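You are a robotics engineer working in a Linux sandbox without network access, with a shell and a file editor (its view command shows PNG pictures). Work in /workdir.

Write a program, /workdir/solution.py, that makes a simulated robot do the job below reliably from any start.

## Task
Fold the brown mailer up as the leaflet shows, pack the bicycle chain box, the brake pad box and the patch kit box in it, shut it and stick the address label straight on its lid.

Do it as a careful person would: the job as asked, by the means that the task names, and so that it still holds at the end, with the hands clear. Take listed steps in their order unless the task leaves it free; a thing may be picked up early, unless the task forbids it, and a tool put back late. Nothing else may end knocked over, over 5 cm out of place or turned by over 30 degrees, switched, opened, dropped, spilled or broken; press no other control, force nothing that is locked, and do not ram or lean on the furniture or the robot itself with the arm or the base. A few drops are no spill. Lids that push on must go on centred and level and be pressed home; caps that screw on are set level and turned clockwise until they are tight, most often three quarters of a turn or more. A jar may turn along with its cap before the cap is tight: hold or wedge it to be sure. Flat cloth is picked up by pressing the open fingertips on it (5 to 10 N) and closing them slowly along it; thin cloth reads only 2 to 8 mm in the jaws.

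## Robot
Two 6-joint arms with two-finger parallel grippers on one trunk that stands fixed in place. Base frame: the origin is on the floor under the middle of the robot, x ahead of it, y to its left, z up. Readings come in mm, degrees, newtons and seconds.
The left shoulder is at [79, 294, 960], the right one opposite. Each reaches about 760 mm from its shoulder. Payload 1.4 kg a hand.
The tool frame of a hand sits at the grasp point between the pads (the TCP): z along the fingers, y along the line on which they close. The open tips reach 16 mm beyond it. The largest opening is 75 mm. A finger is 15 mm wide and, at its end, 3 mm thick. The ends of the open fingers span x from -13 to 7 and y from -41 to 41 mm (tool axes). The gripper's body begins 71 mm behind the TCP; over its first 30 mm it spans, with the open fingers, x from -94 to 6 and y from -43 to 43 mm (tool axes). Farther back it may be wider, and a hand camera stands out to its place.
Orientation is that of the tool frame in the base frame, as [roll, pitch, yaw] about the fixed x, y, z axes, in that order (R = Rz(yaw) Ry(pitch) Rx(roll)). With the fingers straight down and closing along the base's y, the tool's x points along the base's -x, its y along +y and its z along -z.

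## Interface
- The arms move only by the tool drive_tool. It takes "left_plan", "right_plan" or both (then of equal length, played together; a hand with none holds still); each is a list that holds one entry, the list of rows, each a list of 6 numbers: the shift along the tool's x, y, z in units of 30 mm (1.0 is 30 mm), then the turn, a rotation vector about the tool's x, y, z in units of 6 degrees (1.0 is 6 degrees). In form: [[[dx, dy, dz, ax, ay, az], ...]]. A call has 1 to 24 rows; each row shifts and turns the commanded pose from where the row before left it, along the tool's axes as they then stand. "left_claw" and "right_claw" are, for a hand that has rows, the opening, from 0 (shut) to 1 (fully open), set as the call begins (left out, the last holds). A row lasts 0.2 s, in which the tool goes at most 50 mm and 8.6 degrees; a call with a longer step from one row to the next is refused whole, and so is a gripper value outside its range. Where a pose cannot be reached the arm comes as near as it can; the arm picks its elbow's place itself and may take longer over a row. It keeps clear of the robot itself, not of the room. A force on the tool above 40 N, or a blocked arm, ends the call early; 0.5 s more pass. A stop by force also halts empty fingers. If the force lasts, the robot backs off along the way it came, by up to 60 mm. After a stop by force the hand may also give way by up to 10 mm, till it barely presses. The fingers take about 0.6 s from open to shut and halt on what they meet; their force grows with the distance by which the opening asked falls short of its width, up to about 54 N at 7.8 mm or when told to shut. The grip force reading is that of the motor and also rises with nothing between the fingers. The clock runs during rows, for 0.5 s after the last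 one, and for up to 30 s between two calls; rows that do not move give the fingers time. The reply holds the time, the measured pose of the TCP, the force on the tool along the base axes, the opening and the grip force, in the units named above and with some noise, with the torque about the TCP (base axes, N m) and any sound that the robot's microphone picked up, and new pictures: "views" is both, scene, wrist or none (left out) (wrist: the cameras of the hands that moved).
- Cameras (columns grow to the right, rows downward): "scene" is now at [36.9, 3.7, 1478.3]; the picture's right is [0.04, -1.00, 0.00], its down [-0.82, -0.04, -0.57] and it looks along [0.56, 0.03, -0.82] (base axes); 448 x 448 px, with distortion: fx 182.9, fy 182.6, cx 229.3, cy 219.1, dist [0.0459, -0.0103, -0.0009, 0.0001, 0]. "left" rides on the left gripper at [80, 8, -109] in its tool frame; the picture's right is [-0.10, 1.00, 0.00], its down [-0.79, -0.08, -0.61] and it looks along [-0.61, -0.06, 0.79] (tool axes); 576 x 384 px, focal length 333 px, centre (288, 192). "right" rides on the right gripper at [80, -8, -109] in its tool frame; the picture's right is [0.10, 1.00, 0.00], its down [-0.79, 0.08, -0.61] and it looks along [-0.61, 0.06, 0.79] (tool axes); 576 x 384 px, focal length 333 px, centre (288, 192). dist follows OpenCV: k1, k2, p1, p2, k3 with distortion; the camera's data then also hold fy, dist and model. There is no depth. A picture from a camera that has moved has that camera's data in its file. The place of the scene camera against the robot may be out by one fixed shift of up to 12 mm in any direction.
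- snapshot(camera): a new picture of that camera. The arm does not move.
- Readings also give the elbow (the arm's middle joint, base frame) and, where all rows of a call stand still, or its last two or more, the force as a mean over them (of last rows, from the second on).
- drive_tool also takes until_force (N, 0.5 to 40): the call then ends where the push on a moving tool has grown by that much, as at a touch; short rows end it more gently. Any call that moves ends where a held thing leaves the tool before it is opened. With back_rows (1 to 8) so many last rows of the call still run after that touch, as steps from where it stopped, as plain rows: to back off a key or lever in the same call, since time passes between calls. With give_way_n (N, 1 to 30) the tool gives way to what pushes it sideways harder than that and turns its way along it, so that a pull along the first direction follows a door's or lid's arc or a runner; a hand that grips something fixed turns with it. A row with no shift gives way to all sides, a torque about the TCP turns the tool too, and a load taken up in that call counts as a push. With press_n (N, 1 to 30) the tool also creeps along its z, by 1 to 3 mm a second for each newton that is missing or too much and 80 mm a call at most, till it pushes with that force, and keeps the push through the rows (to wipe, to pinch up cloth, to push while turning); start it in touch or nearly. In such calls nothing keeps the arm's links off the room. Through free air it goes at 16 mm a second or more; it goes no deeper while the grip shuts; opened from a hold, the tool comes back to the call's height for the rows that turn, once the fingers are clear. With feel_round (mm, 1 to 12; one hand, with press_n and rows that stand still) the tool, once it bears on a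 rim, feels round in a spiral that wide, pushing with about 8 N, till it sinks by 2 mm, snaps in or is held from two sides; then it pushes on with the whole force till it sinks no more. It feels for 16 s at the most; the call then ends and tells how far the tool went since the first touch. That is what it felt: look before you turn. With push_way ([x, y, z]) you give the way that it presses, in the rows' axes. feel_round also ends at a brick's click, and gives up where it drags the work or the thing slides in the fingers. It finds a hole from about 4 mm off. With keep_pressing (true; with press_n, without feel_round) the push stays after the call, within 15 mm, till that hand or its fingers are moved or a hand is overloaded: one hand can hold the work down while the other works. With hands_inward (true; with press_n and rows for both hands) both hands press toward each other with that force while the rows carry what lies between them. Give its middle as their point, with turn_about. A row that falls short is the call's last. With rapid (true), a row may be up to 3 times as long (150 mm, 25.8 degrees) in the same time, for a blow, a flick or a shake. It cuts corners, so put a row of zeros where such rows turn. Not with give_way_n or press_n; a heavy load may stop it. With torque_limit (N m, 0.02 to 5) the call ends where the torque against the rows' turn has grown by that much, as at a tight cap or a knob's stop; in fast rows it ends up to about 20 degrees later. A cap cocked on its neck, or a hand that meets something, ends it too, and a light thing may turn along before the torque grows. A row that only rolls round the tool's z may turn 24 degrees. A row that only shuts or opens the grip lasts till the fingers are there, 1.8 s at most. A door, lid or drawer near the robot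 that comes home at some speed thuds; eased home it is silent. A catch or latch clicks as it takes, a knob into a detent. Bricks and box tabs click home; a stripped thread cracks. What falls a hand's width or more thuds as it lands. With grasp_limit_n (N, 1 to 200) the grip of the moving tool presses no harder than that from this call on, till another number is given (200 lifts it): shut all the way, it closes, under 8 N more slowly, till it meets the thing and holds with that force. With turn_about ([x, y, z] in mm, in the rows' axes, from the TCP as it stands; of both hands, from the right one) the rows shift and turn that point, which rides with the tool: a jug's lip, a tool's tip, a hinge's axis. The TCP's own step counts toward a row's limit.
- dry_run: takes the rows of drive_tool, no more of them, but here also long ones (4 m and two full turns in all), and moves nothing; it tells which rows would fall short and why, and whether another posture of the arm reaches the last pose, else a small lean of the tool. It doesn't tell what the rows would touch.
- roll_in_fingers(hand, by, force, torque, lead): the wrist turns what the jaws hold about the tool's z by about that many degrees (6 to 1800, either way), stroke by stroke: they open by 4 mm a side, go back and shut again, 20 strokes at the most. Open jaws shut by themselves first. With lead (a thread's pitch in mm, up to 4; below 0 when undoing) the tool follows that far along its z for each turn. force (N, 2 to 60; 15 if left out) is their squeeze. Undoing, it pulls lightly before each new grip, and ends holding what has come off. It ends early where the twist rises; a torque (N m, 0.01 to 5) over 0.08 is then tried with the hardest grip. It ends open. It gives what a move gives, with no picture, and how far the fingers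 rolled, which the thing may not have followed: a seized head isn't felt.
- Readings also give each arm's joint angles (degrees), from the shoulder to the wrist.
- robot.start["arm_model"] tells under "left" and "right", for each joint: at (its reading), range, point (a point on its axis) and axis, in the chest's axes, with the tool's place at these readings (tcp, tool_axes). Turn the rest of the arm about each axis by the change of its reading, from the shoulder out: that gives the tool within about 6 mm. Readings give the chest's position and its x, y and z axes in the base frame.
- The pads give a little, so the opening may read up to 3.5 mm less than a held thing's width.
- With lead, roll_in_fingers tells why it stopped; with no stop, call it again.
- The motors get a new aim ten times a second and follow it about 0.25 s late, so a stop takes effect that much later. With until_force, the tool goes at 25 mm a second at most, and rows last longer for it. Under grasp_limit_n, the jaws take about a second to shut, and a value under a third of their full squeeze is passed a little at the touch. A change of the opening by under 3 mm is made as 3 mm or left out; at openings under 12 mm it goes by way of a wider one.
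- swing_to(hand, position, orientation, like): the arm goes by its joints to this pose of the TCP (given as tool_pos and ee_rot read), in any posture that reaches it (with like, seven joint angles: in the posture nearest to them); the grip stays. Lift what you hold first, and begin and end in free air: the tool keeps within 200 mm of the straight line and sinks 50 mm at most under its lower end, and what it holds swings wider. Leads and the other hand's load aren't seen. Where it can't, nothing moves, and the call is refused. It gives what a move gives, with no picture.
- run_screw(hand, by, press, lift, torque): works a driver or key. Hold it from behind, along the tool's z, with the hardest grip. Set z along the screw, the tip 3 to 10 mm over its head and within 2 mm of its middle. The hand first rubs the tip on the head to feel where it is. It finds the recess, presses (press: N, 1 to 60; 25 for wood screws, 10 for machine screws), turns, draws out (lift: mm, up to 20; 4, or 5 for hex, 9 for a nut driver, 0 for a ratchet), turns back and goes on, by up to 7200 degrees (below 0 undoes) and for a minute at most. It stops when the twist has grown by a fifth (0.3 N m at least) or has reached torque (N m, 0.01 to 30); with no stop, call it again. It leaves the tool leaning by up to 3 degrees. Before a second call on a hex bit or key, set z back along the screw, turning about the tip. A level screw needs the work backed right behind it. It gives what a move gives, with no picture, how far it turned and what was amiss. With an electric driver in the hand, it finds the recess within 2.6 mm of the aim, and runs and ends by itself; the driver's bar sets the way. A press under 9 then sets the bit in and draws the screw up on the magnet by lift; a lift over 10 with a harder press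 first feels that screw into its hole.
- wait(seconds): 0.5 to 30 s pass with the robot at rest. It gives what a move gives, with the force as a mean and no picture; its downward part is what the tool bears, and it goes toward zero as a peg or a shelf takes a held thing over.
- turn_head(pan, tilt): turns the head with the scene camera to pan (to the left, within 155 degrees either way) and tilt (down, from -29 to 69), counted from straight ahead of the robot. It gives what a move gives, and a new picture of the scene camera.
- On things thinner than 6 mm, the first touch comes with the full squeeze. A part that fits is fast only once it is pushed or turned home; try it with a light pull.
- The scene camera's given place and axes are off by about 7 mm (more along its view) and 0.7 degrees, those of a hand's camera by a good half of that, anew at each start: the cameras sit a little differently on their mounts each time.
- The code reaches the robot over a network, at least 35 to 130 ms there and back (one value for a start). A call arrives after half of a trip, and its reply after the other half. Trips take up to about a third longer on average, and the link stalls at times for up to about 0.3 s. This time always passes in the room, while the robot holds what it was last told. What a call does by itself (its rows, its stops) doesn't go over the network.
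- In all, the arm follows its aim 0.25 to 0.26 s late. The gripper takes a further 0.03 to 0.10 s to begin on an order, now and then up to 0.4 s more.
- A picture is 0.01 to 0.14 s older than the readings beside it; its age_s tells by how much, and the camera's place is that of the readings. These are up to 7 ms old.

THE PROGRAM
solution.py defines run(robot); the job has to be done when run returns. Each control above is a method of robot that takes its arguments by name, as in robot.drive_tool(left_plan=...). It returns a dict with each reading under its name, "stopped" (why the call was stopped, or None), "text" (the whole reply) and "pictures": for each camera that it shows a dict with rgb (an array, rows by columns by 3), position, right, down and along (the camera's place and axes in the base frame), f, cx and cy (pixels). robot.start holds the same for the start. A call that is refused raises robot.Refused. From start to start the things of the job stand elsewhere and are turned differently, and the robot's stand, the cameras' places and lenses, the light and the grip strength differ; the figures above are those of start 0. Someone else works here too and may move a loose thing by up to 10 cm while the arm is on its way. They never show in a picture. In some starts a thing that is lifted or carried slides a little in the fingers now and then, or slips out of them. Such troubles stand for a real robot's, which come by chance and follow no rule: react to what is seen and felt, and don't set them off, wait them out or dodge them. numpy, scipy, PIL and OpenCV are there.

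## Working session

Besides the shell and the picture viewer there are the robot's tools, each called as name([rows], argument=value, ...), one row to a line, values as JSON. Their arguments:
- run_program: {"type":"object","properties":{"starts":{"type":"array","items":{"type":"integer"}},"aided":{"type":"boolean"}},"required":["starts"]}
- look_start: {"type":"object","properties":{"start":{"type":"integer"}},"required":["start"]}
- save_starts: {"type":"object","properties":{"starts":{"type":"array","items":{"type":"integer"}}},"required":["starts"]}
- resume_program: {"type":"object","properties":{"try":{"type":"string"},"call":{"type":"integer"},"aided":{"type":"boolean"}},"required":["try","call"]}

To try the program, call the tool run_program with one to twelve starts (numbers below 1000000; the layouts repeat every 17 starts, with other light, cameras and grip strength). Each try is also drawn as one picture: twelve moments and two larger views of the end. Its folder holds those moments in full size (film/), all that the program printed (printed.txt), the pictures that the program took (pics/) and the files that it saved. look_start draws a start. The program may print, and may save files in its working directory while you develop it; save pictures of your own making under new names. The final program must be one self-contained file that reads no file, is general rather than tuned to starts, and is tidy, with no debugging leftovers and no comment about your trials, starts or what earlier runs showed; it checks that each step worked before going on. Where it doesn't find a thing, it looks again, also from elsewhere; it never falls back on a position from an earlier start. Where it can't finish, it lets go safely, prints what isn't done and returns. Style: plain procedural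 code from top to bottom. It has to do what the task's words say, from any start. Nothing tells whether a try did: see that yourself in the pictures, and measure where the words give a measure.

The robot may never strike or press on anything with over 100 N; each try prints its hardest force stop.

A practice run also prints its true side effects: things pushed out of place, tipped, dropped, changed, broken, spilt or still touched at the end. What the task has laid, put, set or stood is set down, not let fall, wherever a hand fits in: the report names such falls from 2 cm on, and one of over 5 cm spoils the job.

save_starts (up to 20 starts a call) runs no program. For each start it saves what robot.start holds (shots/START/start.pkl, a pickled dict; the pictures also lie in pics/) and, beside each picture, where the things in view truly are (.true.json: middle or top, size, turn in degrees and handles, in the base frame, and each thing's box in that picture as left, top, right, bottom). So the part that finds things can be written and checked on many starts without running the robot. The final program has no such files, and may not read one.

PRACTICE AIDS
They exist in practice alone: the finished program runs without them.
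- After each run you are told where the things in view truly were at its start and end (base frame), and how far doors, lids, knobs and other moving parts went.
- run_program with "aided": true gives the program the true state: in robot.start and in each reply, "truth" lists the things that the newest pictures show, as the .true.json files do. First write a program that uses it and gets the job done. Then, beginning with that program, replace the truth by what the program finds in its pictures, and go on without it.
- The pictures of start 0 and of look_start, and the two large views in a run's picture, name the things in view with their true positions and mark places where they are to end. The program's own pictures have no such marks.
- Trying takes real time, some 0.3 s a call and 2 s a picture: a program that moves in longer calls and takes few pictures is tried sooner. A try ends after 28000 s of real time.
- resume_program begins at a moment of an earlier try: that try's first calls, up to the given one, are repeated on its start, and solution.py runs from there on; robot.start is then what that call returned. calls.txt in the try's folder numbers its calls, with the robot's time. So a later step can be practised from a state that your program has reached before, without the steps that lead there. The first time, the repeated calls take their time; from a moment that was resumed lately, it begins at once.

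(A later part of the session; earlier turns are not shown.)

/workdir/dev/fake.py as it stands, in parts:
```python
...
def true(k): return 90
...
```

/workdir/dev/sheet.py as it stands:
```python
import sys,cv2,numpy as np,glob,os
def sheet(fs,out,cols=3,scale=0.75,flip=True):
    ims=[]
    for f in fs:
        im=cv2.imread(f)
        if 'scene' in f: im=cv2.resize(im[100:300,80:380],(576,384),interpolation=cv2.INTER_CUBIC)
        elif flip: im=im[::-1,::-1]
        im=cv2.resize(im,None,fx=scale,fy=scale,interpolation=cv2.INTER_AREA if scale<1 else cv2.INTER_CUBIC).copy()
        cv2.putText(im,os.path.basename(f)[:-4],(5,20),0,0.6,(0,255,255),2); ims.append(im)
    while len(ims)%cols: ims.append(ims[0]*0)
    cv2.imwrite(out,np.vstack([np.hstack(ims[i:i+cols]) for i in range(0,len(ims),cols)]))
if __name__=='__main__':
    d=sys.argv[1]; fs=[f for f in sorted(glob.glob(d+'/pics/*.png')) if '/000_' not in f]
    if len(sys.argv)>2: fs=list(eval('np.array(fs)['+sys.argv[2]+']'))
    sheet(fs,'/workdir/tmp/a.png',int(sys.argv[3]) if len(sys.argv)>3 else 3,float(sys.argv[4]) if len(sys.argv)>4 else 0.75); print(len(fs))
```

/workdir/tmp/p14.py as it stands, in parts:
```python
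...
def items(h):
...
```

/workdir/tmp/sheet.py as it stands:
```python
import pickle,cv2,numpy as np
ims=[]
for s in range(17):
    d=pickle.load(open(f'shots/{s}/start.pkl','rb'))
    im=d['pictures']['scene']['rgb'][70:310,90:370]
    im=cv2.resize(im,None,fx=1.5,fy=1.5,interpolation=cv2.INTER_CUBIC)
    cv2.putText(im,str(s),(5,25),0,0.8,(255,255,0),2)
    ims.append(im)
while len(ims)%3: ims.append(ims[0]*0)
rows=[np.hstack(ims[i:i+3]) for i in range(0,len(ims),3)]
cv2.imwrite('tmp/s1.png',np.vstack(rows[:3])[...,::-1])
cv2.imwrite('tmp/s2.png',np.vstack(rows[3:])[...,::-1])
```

```bash
cd /workdir; cat dev/plan.py; cat last.sh build.sh; ls dev
```

```text
import sys
for f in ('base','vis','core','mailer'): exec(open(f'/workdir/dev/{f}.py').read())
S['box']=np.array([430.,0,-90]); S['cal']={h:np.zeros(15) for h in HANDS}; S['out']=sys.stdout
def _finger():
    out=[]
    for z in np.r_[np.arange(16,-42,-3.),-42,-52,-62]:
        x0=np.interp(-z,[-16,0,20,33,42],[-6,-19,-47,-70,-95]); t=np.interp(-z,[-16,42,62],[3,22,25])
        for x in np.linspace(x0,7,max(3,int((7-x0)/5))): out+=[(x,0,z),(x,t,z)]
        for y in np.linspace(0,t,4)[1:-1]: out+=[(x0,y,z),(7,y,z)]
    return np.array(out)
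FING=_finger()
BODY=np.array([(x,y,z) for x in np.linspace(-95,8,11) for y in np.linspace(-43,43,9) for z in (-62,-76,-90) if z==-62 or abs(y)==43 or x in(-95,8)])
def hand_pts(h,p,R,w):
    """points, radii, labels in the world"""
    L=[FING*[1,s,1]+[0,s*w/2,0] for s in(-1,1)]+[BODY,np.array([(-44,0,z) for z in range(-100,-200,-15)]),np.array([(86,8*SIDE[h],-118)])]
    pts=[p+a@R.T for a in L]; rad=[0,0,0,29,17]; lab=['f-','f+','body','cyl','cam']
    q=ik(h,p,R)
    if q is not None:
        _,_,J,A=fk(h,q,True); d=unit(np.cross(J[4]-J[3],A[3])); d=d*np.sign(d@(J[3]-J[2])) if 0 else -A[4]*(1 if h=='left' else -1)*-1
        d=A[4]*np.sign(A[4]@np.cross(J[4]-J[3],A[3]))
        t=np.linspace(0,1,8)[:,None]
        pts+=[J[4]+d*np.array([[45],[60],[78]]),J[3]+(J[4]-J[3])*t[:4],J[2]+(J[3]-J[2])*t,J[1]+(J[2]-J[1])*t]; rad+=[36,38,38,45]; lab+=['m5','m4','fore','upper']
    return np.vstack(pts),np.repeat(rad,[len(a) for a in pts]).astype(float),np.repeat(lab,[len(a) for a in pts])
def poly_dist(P,poly):
    poly=np.array(poly,float); a=poly; b=np.roll(poly,-1,0); e=b-a; d=P[:,None,:2]-a
    t=np.clip((d*e).sum(2)/((e*e).sum(1)+1e-9),0,1); dist=np.linalg.norm(d-t[...,None]*e,axis=2).min(1)
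    ins=((((a[:,1]>P[:,None,1])!=(b[:,1]>P[:,None,1]))&(P[:,None,0]<a[:,0]+e[:,0]*d[...,1]/(e[:,1]+1e-12))).sum(1)%2)==1
    return np.hypot(np.where(ins,0,dist),P[:,2])
def clear(h,pR,w,ang,tip=12,show=3,skip=()):
    """smallest distances from the hand (without the last `tip` mm of the fingers) to table and panels"""
    pts,rad,lab=hand_pts(h,*pR,w); loc=(pts-pR[0])@pR[1]; m=loc[:,2]<=16-tip
    Rm,tm=box_frame(); Q=((pts-tm)@Rm+[0,0,CARD])[m]; rad,lab=rad[m],lab[m]; out=[]
    d=Q[:,2]-rad; out.append((d.min(),'table',lab[d.argmin()]))
    for n,(R,t) in frames(ang).items():
        if n in skip: continue
        d=poly_dist((Q-t)@R,PANELS[n][3])-1.5-rad; out.append((d.min(),n,lab[d.argmin()]))
    out.sort(); return out if show is None else ' '.join('%s/%s %.0f'%(b,c,a) for a,b,c in out[:show])
from scipy.spatial.distance import cdist
def gap2(A,wa,B,wb):
    a,ra,la=hand_pts('left',*A,wa); b,rb,lb=hand_pts('right',*B,wb); big=lambda l: 13*np.isin(l,['m5','m4','fore','upper']); D=cdist(a,b)-(ra+big(la))[:,None]-(rb+big(lb)); i,j=np.unravel_index(D.argmin(),D.shape)
    return round(D[i,j]),la[i]+'/'+lb[j]
import itertools
BOXES=[np.array([425.,20,-90]),np.array([425.,70,-90])]
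def reach(h,p,R):
    """joint margin, and mm left before the arm is straight"""
    q=ik(h,p,R)
    return -99 if q is None else min(margin(h,p,R),(q[2]-14)/2)
def on(panel,ang,pt,side=0):
    """mailer coordinates of a flat point of a panel; side +1 = inner (upper) face"""
    R,t=frames(ang)[panel]; return R@np.array([pt[0],pt[1],side*1.5])+t
def search(h,items,w=0,tip=None,yaws=range(-75,151,15),pitches=range(-30,61,10),rolls=range(-45,61,15),others=(),n=5,cap=12,trim=12,skip=()):
    """items: (point in mirrored coords, angles); others: functions giving (pose,width) of the other hand"""
    tip=TIP() if tip is None else tip; out=[]
    for o in itertools.product(yaws,pitches,rolls):
        m=99
        for b in BOXES:
            S['box']=b; R=HR(h,*o); m=min([m]+[reach(h,*put(h,pt,R,tip)) for pt,a in items])
        if m<4: continue
        c=99;g=99; S['box']=BOXES[0]; R=HR(h,*o)
        for pt,a in items:
            r=clear(h,put(h,pt,R,tip),w,a,trim,None,skip)[0]
            if r[0]<c: c,cw=r[0],r[1]+'/'+r[2]
            if c<-1: break
        if c<-1: continue
        for b in BOXES:
            S['box']=b; R=HR(h,*o)
            for f in others:
                for pt,a in items[::max(1,len(items)-1)]:
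                    A=(put(h,pt,R,tip),w); B=f(); g=min(g,gap2(*A,*B)[0] if h=='left' else gap2(*B,*A)[0])
        out.append((min(c,cap)+min(m,15)/5+min(g-10,30)/4*(1 if g>10 else 4),o,round(m),round(c,1),cw,g))
    out.sort(reverse=True); S['box']=BOXES[0]
    for r in out[:n]: print('  ',r[1:])
exec(open('/workdir/dev/skills.py').read())
def score(h,pt,o,a,w=0,tip=None,other=None,trim=12,skip=(),boxes=None,tipf=None):
    """(clearance, what, reach, gap)"""
    boxes=boxes or BOXES; m=99; g=99
    for b in boxes:
        S['box']=b; R=leaning(h,*o); t=tipf(R) if tipf else TIP() if tip is None else tip; pR=put(h,pt,R,t); m=min(m,reach(h,*pR))
        if m<0: return -99,'',m,0
    a2={(k if k in PANELS else k):v for k,v in a.items()}
    c=clear(h,pR,w,a2,trim,None,skip)[0]
    if other and c[0]>-1:
        for b in boxes:
            S['box']=b; R=leaning(h,*o); A=(put(h,pt,R,t),w); B=other(); g=min(g,gap2(*A,*B)[0] if h=='left' else gap2(*B,*A)[0])
    return round(c[0],1),c[1]+'/'+c[2],round(m),g
def best(h,items,yaws=range(-75,151,15),outs=range(-20,61,10),nears=range(-30,61,10),n=4,cap=8,**k):
    out=[]
    for o in itertools.product(yaws,outs,nears):
        if np.hypot(*o[1:])>66: continue
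        rs=[]
        for pt,a in items:
            r=score(h,pt,o,a,**k); rs.append(r)
            if r[0]<-.5: break
        c=min(rs); m=min(r[2] for r in rs); g=min(r[3] for r in rs)
        if c[0]>-.5 and m>=3: out.append((min(c[0],cap)+min(m,15)/5+min(g-10,30)/6*(1 if g>10 else 6)-np.hypot(*o[1:])/100,o,c[:2],m,g))
    out.sort(reverse=True)
    for r in out[:n]: print('  ',r[1:])
    return out
d=$(ls -d /workdir/runs/*/ | tail -1); cat ${d}out.txt | tail -${N:-60} | if [ -n "$Q" ]; then sed -E 's/(bw|fw|low|row|lwt|rwt|liw|riw|lfe|rfe|lbe|rbe)=(8[7-9]|9[0-3]) //g'; else cat; fi; [ -n "$1" ] && python3 /workdir/dev/sheet.py $d "$@"
cd /workdir; cat dev/base.py dev/vis.py dev/core.py dev/mailer.py dev/skills.py dev/steps.py "$@" dev/log.py > solution.py; python3 -m py_compile solution.py
base.py
core.py
e1.py
e10.py
e11.py
e12.py
e13.py
e14.py
e15.py
e16.py
e17.py
e18.py
e19.py
e2.py
e20.py
e21.py
e22.py
e23.py
e24.py
e25.py
e26.py
e27.py
e28.py
e29.py
e3.py
e30.py
e31.py
e32.py
e33.py
e34.py
e35.py
e36.py
e37.py
e38.py
e39.py
e4.py
e40.py
e41.py
e42.py
e43.py
e44.py
e5.py
e6.py
e7.py
e8.py
e9.py
fake.py
kin.py
log.py
mailer.py
plan.py
sheet.py
skills.py
steps.py
vis.py
```

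```bash
cd /workdir; for i in 44 36 33; do echo "-- $i"; cat dev/e$i.py; done; cat dev/fake.py | head -60; cat tmp/lay.py | head -30; python3 - <<'E'
import pickle
L=pickle.load(open('runs/045_start12/log.pkl','rb'))
print(len(L)); 
for n,k,r in L[1:40]:
    if n=='snapshot': print(r.keys(), r['pictures'][k['camera']].keys()); print([ (t['name'],t.get('now')) for t in r['truth']]); break
print(L[1][2]['text'][:900])
E
```

```text
-- 44
def main(robot):
    again(robot,'069_start12',752); peel(); tl('free','right'); mark('free')
    t=[t for t in S['truth'] if t['name']=='address label']
    if t and t[0]['centre'][2]<850: return
    lay(); mark('laid')
    R=leaning('left',0,12,0); travel('left',put('left',(60,0,130),R)); grip({'left':0}); tl('left sees','left'); press('left',(-5,16,56),R,12); tl('pressed','left'); mark('pressed')
    h='right'; relax(h); grip({h:8},3); tl('open %s'%force(h),h)
    for back in (8,16,26,40,55):
        track(h,[lay_pose(8,22,back=back)],step=4,rest=1,limit=6); tl('back %s %s'%(got(h),force(h)),h)
    p,R=aim(h); travel(h,(p+60*Z_,R),PARK[h]); tl('away','left'); lift('left'); tl('lifted','left'); P([t for t in S['truth'] if t['name']=='address label']); mark('away')
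-- 36
def main(robot):
    again(robot,'060_start12',424); h='left'
    p, R = roll_pose(h, 90, 178, 41)[0]
    for lim, dz in ((25,0),(14,0),(14,-4),(8,-4),(8,-8),(5,-8)):
        go({h: [(p+[0,0,dz], R)]}, claw={h: 0}, rest=3, grasp_limit_n=lim); st(h, 'lim %d %d w %.1f f %.1f' % (lim,dz,S['read'][h+'_width'],S['read'][h+'_gripper_force']))
    relax(h); grip({h: 22}, 3); st(h, 'open'); p, R = aim(h); go({h: [(p-60*R[:, 2], R)]}); st(h, 'free'); mark('free')
-- 33
def main(robot):
    again(robot,'056_start12',342); h='left'; look('scene')
    hold_floor('right'); side_catch(h); mark('caught')
    side_up(h); mark('sideup')
    if true('lwt') < 45: return
    roll(h,ROLL); mark('rolled')
    if true('liw')+true('lwt') < 130: return
    lock(h); mark('locked'); full('locked')
    if true('liw')+true('lwt') < 175: return
    park(h); lift('right', 70); park('right'); look('scene'); mark('parked')
    seat(['left']); park('left'); seat(['right']); park('right'); full('end'); mark('end')
"""kinematic stand-in: python3 dev/fake.py dev/eN.py"""
import sys, traceback
exec(open('/workdir/dev/plan.py').read()); _reach=reach; exec(open('/workdir/dev/steps.py').read())
class Refused(Exception): pass
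class Fake:
    Refused=Refused
    def __init__(s): s.log=[0]; s.start={}; s.seen={}
    def init(s):
        s.p={h:S['cmd'][h] for h in HANDS}; s.w={h:S['read'][h+'_width'] for h in HANDS}
    def warn(s,kind,v,txt):
        st_=[f.name for f in traceback.extract_stack()[2:] if f.name not in('main','go','drive','drive_tool','warn','check','swing_to','<listcomp>','<lambda>')]
        k=(kind,'>'.join(st_))
        if k not in s.seen or v<s.seen[k][0]: s.seen[k]=(v,txt)
    def check(s,h):
        m=margin(h,*s.p[h])
        if m<2: s.warn('reach '+h,m,'%s q=%s'%(M(s.p[h][0]),ik(h,*s.p[h])))
        g=gap2(s.p['left'],s.w['left'],s.p['right'],s.w['right'])
        if g[0]<8: s.warn('gap',g[0],g[1])
        pts,rad,lab=hand_pts(h,*s.p[h],s.w[h]); z=pts[:,2]-rad-TABLE; z[np.isin(lab,['f-','f+'])]=99
        if z.min()<3: s.warn('table '+h,z.min(),lab[z.argmin()])
    def reply(s):
        r=dict(time=0,stopped=None,text='',pictures={h:None for h in('left','right','scene')},truth=[])
        for h in HANDS:
            q=ik(h,*s.p[h]); q=np.zeros(6) if q is None else q
            r.update({h+'_tool_pos':s.p[h][0].tolist(),h+'_ee_rot':eul(s.p[h][1]),h+'_width':s.w[h],h+'_wrist_force':[0,0,0],h+'_gripper_force':0,h+'_joint angles':np.insert(q,2,0).tolist()})
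        s.log.append(0); return r
    def drive_tool(s,**k):
        n=max(len(k[h+'_plan'][0]) for h in HANDS if h+'_plan' in k)
        for i in range(n):
            for h in HANDS:
                if h+'_plan' in k:
                    if h+'_claw' in k: s.w[h]=k[h+'_claw']*75
                    r=np.array(k[h+'_plan'][0][i]); p,R=s.p[h]
                    if np.linalg.norm(r[:3])*30>50 or np.linalg.norm(r[3:])*6>8.6: s.warn('row',0,str(r))
                    s.p[h]=(p+R@r[:3]*30,R@ex(np.radians(r[3:]*6)))
                    if i%2==0 or i==n-1: s.check(h)
        return s.reply()
    def swing_to(s,hand,position,orientation,**k):
        s.warn('swing',0,str(M(np.array(position)))); s.p[hand]=(np.array(position),mat(orientation)); s.check(hand); return s.reply()
    def wait(s,**k): return s.reply()
    def snapshot(s,**k): return {'truth':[],'pictures':{k['camera']:None}}
def again(robot,run,call):
    S.update(pickle.loads(pickle.load(open('/workdir/runs/%s/states.pkl'%run,'rb'))[call])); S['robot']=robot; S['out']=open('/dev/null','w'); robot.init()
def look(h): pass
def true(k): return 90
exec(open(sys.argv[1]).read())
F=Fake()
try: main(F)
except Exception: print(traceback.format_exc()[-600:])
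for k,v in F.seen.items(): print(*k,round(v[0],1),v[1])
print('calls',len(F.log))
exec(open('/workdir/dev/plan.py').read())
import json,glob
ims=[]
for s in range(17):
    st=pickle.load(open(f'shots/{s}/start.pkl','rb')); pic=st['pictures']['scene']; R,c=cam_of(pic)
    X,Y=np.meshgrid(np.arange(950,100,-3.5),np.arange(750,-650,-3.5),indexing='ij'); Wp=np.c_[X.ravel(),Y.ravel(),np.full(X.size,750.)]
    uv=project(pic,R,c,Wp).reshape(*X.shape,2).astype(np.float32); im=cv2.remap(pic['rgb'],uv[...,0],uv[...,1],cv2.INTER_LINEAR)[...,::-1].copy()
    for x in (250,350): cv2.line(im,(0,int((950-x)/3.5)),(12,int((950-x)/3.5)),(0,255,255),1)
    for y in (500,0,-300): cv2.line(im,(int((750-y)/3.5),232),(int((750-y)/3.5),243),(0,255,255),1)
    cv2.putText(im,str(s),(3,18),0,.6,(0,255,255),2); ims.append(im)
    T={}
    for f in glob.glob(f'shots/{s}/pics/*.true.json'):
        J=json.load(open(f)); J=J if isinstance(J,list) else J.get('things',J)
        T.update({t['name']:t for t in J})
    g=lambda n:'%4d %4d %4d'%(*T[n]['centre'][:2],T[n]['yaw']) if n in T else ' '*14
    print('%2d'%s,*[g(n) for n in ('brown mailer','bicycle chain box','brake pad box','patch kit box','address label','mailer leaflet')],sep=' |')
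ims=ims[:16]
cv2.imwrite('tmp/a.png',np.vstack([np.hstack(ims[i:i+4]) for i in range(0,16,4)]))
217
dict_keys(['stopped', 'text', 'taken', 'truth', 'pictures']) dict_keys(['position', 'right', 'down', 'along', 'f', 'cx', 'cy', 'age_s', 'rgb'])
[('brown mailer', None), ('bicycle chain box', None), ('brown mailer inside', None), ('brake pad box', None), ('patch kit box', None), ('address label', None), ('brown mailer left lid wing', 0.2), ('brown mailer left back ear', 0.2), ('brown mailer left wall top', 0.1), ('brown mailer left inner wall', -0.0), ('brown mailer left outer wall', 0.7), ('brown mailer lid', 0.6), ('brown mailer back wall', 50.9), ('brown mailer left front ear', 0.0), ('brown mailer tuck flap', -0.0), ('brown mailer front wall', 46.9)]
time: 132.2
left_tool_pos: [418.3, 212.7, 815.4]
left_ee_rot: [-120.8, 34.1, 160.6]
left_wrist_force: [-2.0, -2.2, 0.3]
left_ft_torque: [0.07, 0.06, -0.03]
left_width: 0.0
left_gripper_force: 45.3
left_joint angles: [-7.4, 48.9, 0.0, 92.0, 56.1, 26.3, -57.2]
left_elbow: [277.1, 328.1, 1134.1]
right_tool_pos: [224.2, -295.6, 958.3]
right_ee_rot: [179.2, 1.4, -148.6]
right_wrist_force: [-0.2, 0.2, -1.2]
right_ft_torque: [-0.02, 0.02, 0.01]
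right_width: 30.4
right_gripper_force: 0.1
right_joint angles: [6.6, -15.9, 0.0, 122.9, 72.0, 88.7, -24.7]
right_elbow: [8.1, -306.0, 1213.8]
chest position: [0.2, 0.1, 959.9]
chest axes: [[1.0, 0.0, 0.0], [0.0, 1.0, 0.0], [0.0, 0.0, 1.0]]
head pan, tilt: [12.5, 56.7]
```

View /workdir/start0/pics/000_scene.png

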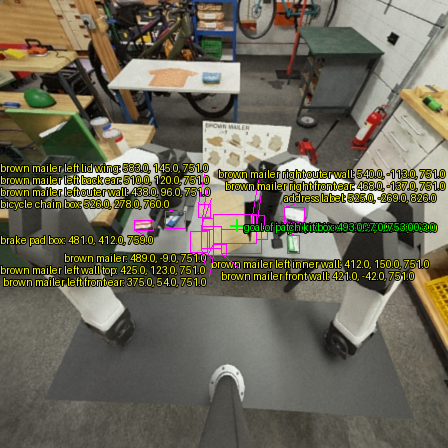

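```bash
cd /workdir; python3 tmp/lay.py; python3 - <<'E'
import json,glob
J=json.load(open(glob.glob('shots/12/pics/*scene.true.json')[0])); J=J if isinstance(J,list) else J.get('things',J)
for t in J:
    if 'mailer ' not in t['name'] or 'leaf' in t['name'] or 'inside' in t['name']: print({k:v for k,v in t.items() if k!='box'})
E
```

```text
 0 | 489   -9  -64 | 526  278  155 | 481  412  -81 | 412 -264   -2 | 525 -269 -106 |              
 1 | 370   -9  -98 | 367  281 -141 | 512  241 -166 | 328 -309  170 | 419 -367  -91 |              
 2 | 465  -18  -94 | 426  272  103 |               | 453 -437    0 | 599 -314  -80 |              
 3 | 450  140 -102 | 445  431  139 | 559  384 -171 | 432 -236   15 | 669 -158  -82 |              
 4 | 482   -6 -100 | 457  357 -156 | 651  264  140 | 435 -379   -4 | 579 -228 -112 |              
 5 | 442  130  -99 | 641  286  112 | 359  370  -67 | 485 -286  -64 | 558 -169  -76 |              
 6 | 541  146  138 | 530  422 -112 | 626  315 -103 | 444 -169 -140 | 648 -226  -87 |              
 7 | 444  -48  -53 | 360  280  -56 | 469  208  -97 | 326 -269 -115 | 441 -313  -92 |              
 8 | 466  161 -124 | 405  350  107 | 566  394  160 | 435 -244   12 | 553 -142  -93 |              
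 9 | 490  159 -114 | 536  423   92 | 377  361 -174 | 438 -170 -178 | 536 -156 -124 |              
10 | 461   36 -112 | 598  227  -74 | 435  343  155 | 403 -285   75 | 525 -355  -92 |              
11 | 390   61  -80 | 605  243  168 | 434  372  129 | 333 -180   99 | 600 -177  -57 |              
12 | 404   88  -74 | 394  456  -21 | 646  288 -110 | 405 -228   27 | 615 -127 -114 |              
13 | 439  161 -124 | 384  372  -35 | 538  500   80 | 389 -115   11 | 532 -206  -56 |              
14 | 391    9  -75 | 347  275  164 | 479  351   74 | 298 -409  -71 | 509 -216  -91 |              
15 | 424   14  -76 | 395  282 -135 | 511  257 -126 | 389 -343  155 | 590 -299  -68 |              
16 | 437   65  -80 | 420  349    0 | 551  368  -85 | 367 -165  -62 | 537 -157 -111 |              
{'name': 'brown mailer', 'centre': [404.0, 88.0, 751.0], 'size': [176.0, 98.0, 3.0], 'yaw': -74.0, 'tilt': 0, 'foot_top_z': [750.0, 753.0]}
{'name': 'bicycle chain box', 'centre': [394.0, 456.0, 760.0], 'size': [95.0, 45.0, 20.0], 'yaw': -21.0, 'tilt': 0, 'foot_top_z': [750.0, 770.0]}
{'name': 'brown mailer inside', 'top': [408.0, 89.0, 753.0], 'size': [132.0, 71.0], 'yaw': -74.0}
{'name': 'brake pad box', 'centre': [646.0, 288.0, 759.0], 'size': [70.0, 42.0, 18.0], 'yaw': -110.0, 'tilt': 0, 'foot_top_z': [750.0, 768.0]}
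{'name': 'patch kit box', 'centre': [405.0, -228.0, 760.0], 'size': [75.0, 38.0, 20.0], 'yaw': 27.0, 'tilt': 0, 'foot_top_z': [750.0, 770.0]}
{'name': 'address label', 'centre': [615.0, -127.0, 826.0], 'size': [85.0, 60.0, 0.0], 'yaw': -114.0, 'tilt': 0, 'foot_top_z': [825.0, 826.0]}
```

View /workdir/tmp/a.png

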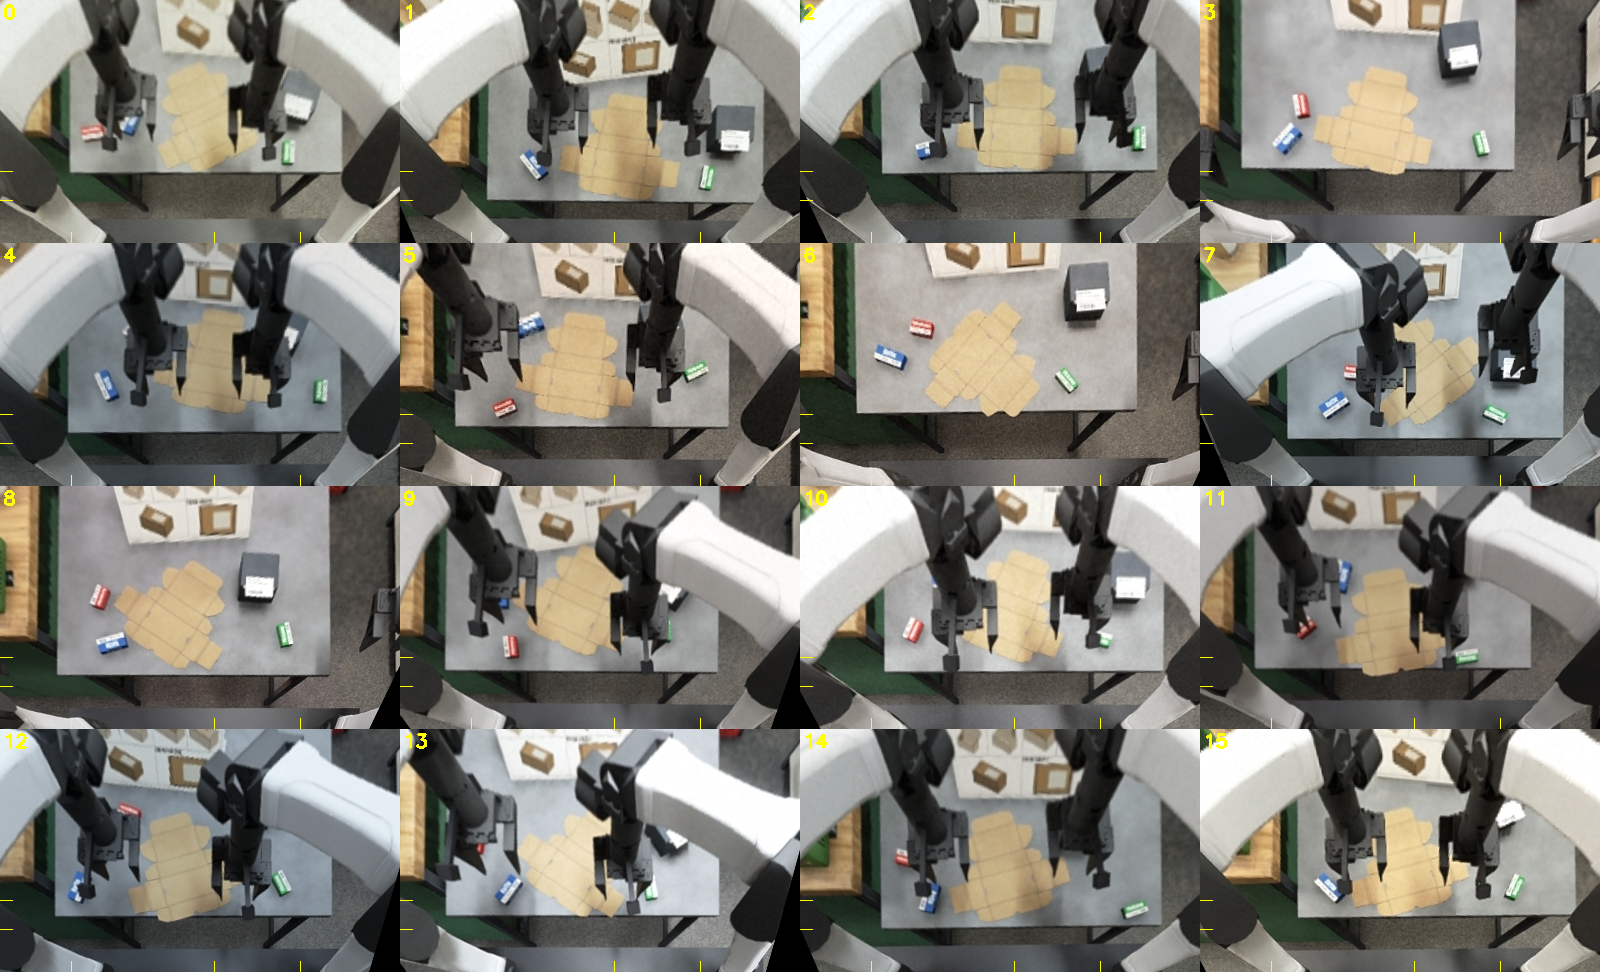

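```bash
cd /workdir; mkdir -p final; cat > dev/collect.py <<'E'
"""gathers logged pictures with their truth and state: tmp/views.pkl"""
import pickle,glob,os,numpy as np
out=[]
for d in sorted(glob.glob('runs/0*')):
    if not os.path.exists(d+'/states.pkl'): continue
    L=pickle.load(open(d+'/log.pkl','rb')); St=pickle.load(open(d+'/states.pkl','rb')); base=min(St); known={}
    for i,(n,k,r) in enumerate(L):
        if n!='snapshot' or not r.get('truth') or base+i-1 not in St: continue
        s=pickle.loads(St[base+i-1]); T=r['truth']; cam=k['camera']
        ang={''.join(w[0] for w in t['name'].split()[2:]):t['now'] for t in T if 'now' in t and t['name'].startswith('brown')}
        known.update(ang); b=[t for t in T if t['name']=='brown mailer']
        if not b or 'cal' not in s: continue
        out.append(dict(run=d[5:],call=base+i,cam=cam,pic=r['pictures'][cam],ang=dict(known),fresh=set(ang),true=np.array([*b[0]['centre'][:2],b[0]['yaw']]),tilt=b[0]['tilt'],z=b[0]['centre'][2],read=s['read'],cal=s['cal'],gauge=s.get('gauge'),things=[t for t in T if not t['name'].startswith('brown mailer')]))
pickle.dump(out,open('tmp/views.pkl','wb'))
import collections
print(len(out),collections.Counter((v['run'][4:],v['cam']) for v in out))
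E
python3 dev/collect.py; python3 - <<'E'
import pickle,cv2,numpy as np
V=pickle.load(open('/workdir/tmp/views.pkl','rb'))
sel=[v for v in V if v['cam']!='scene' and v['run'][:3] in('045','056','061','063','065','068')]
print(len(sel)); idx=np.linspace(0,len(sel)-1,9).astype(int)
ims=[sel[i]['pic']['rgb'][::-1,::-1,::-1] for i in idx]
cv2.imwrite('/workdir/tmp/a.png',np.vstack([np.hstack(ims[i:i+3]) for i in (0,3,6)]))
E
```

```text
869 Counter({('start12', 'right'): 431, ('start12', 'left'): 244, ('start2', 'left'): 111, ('start12', 'scene'): 73, ('start2', 'right'): 10})
137
```

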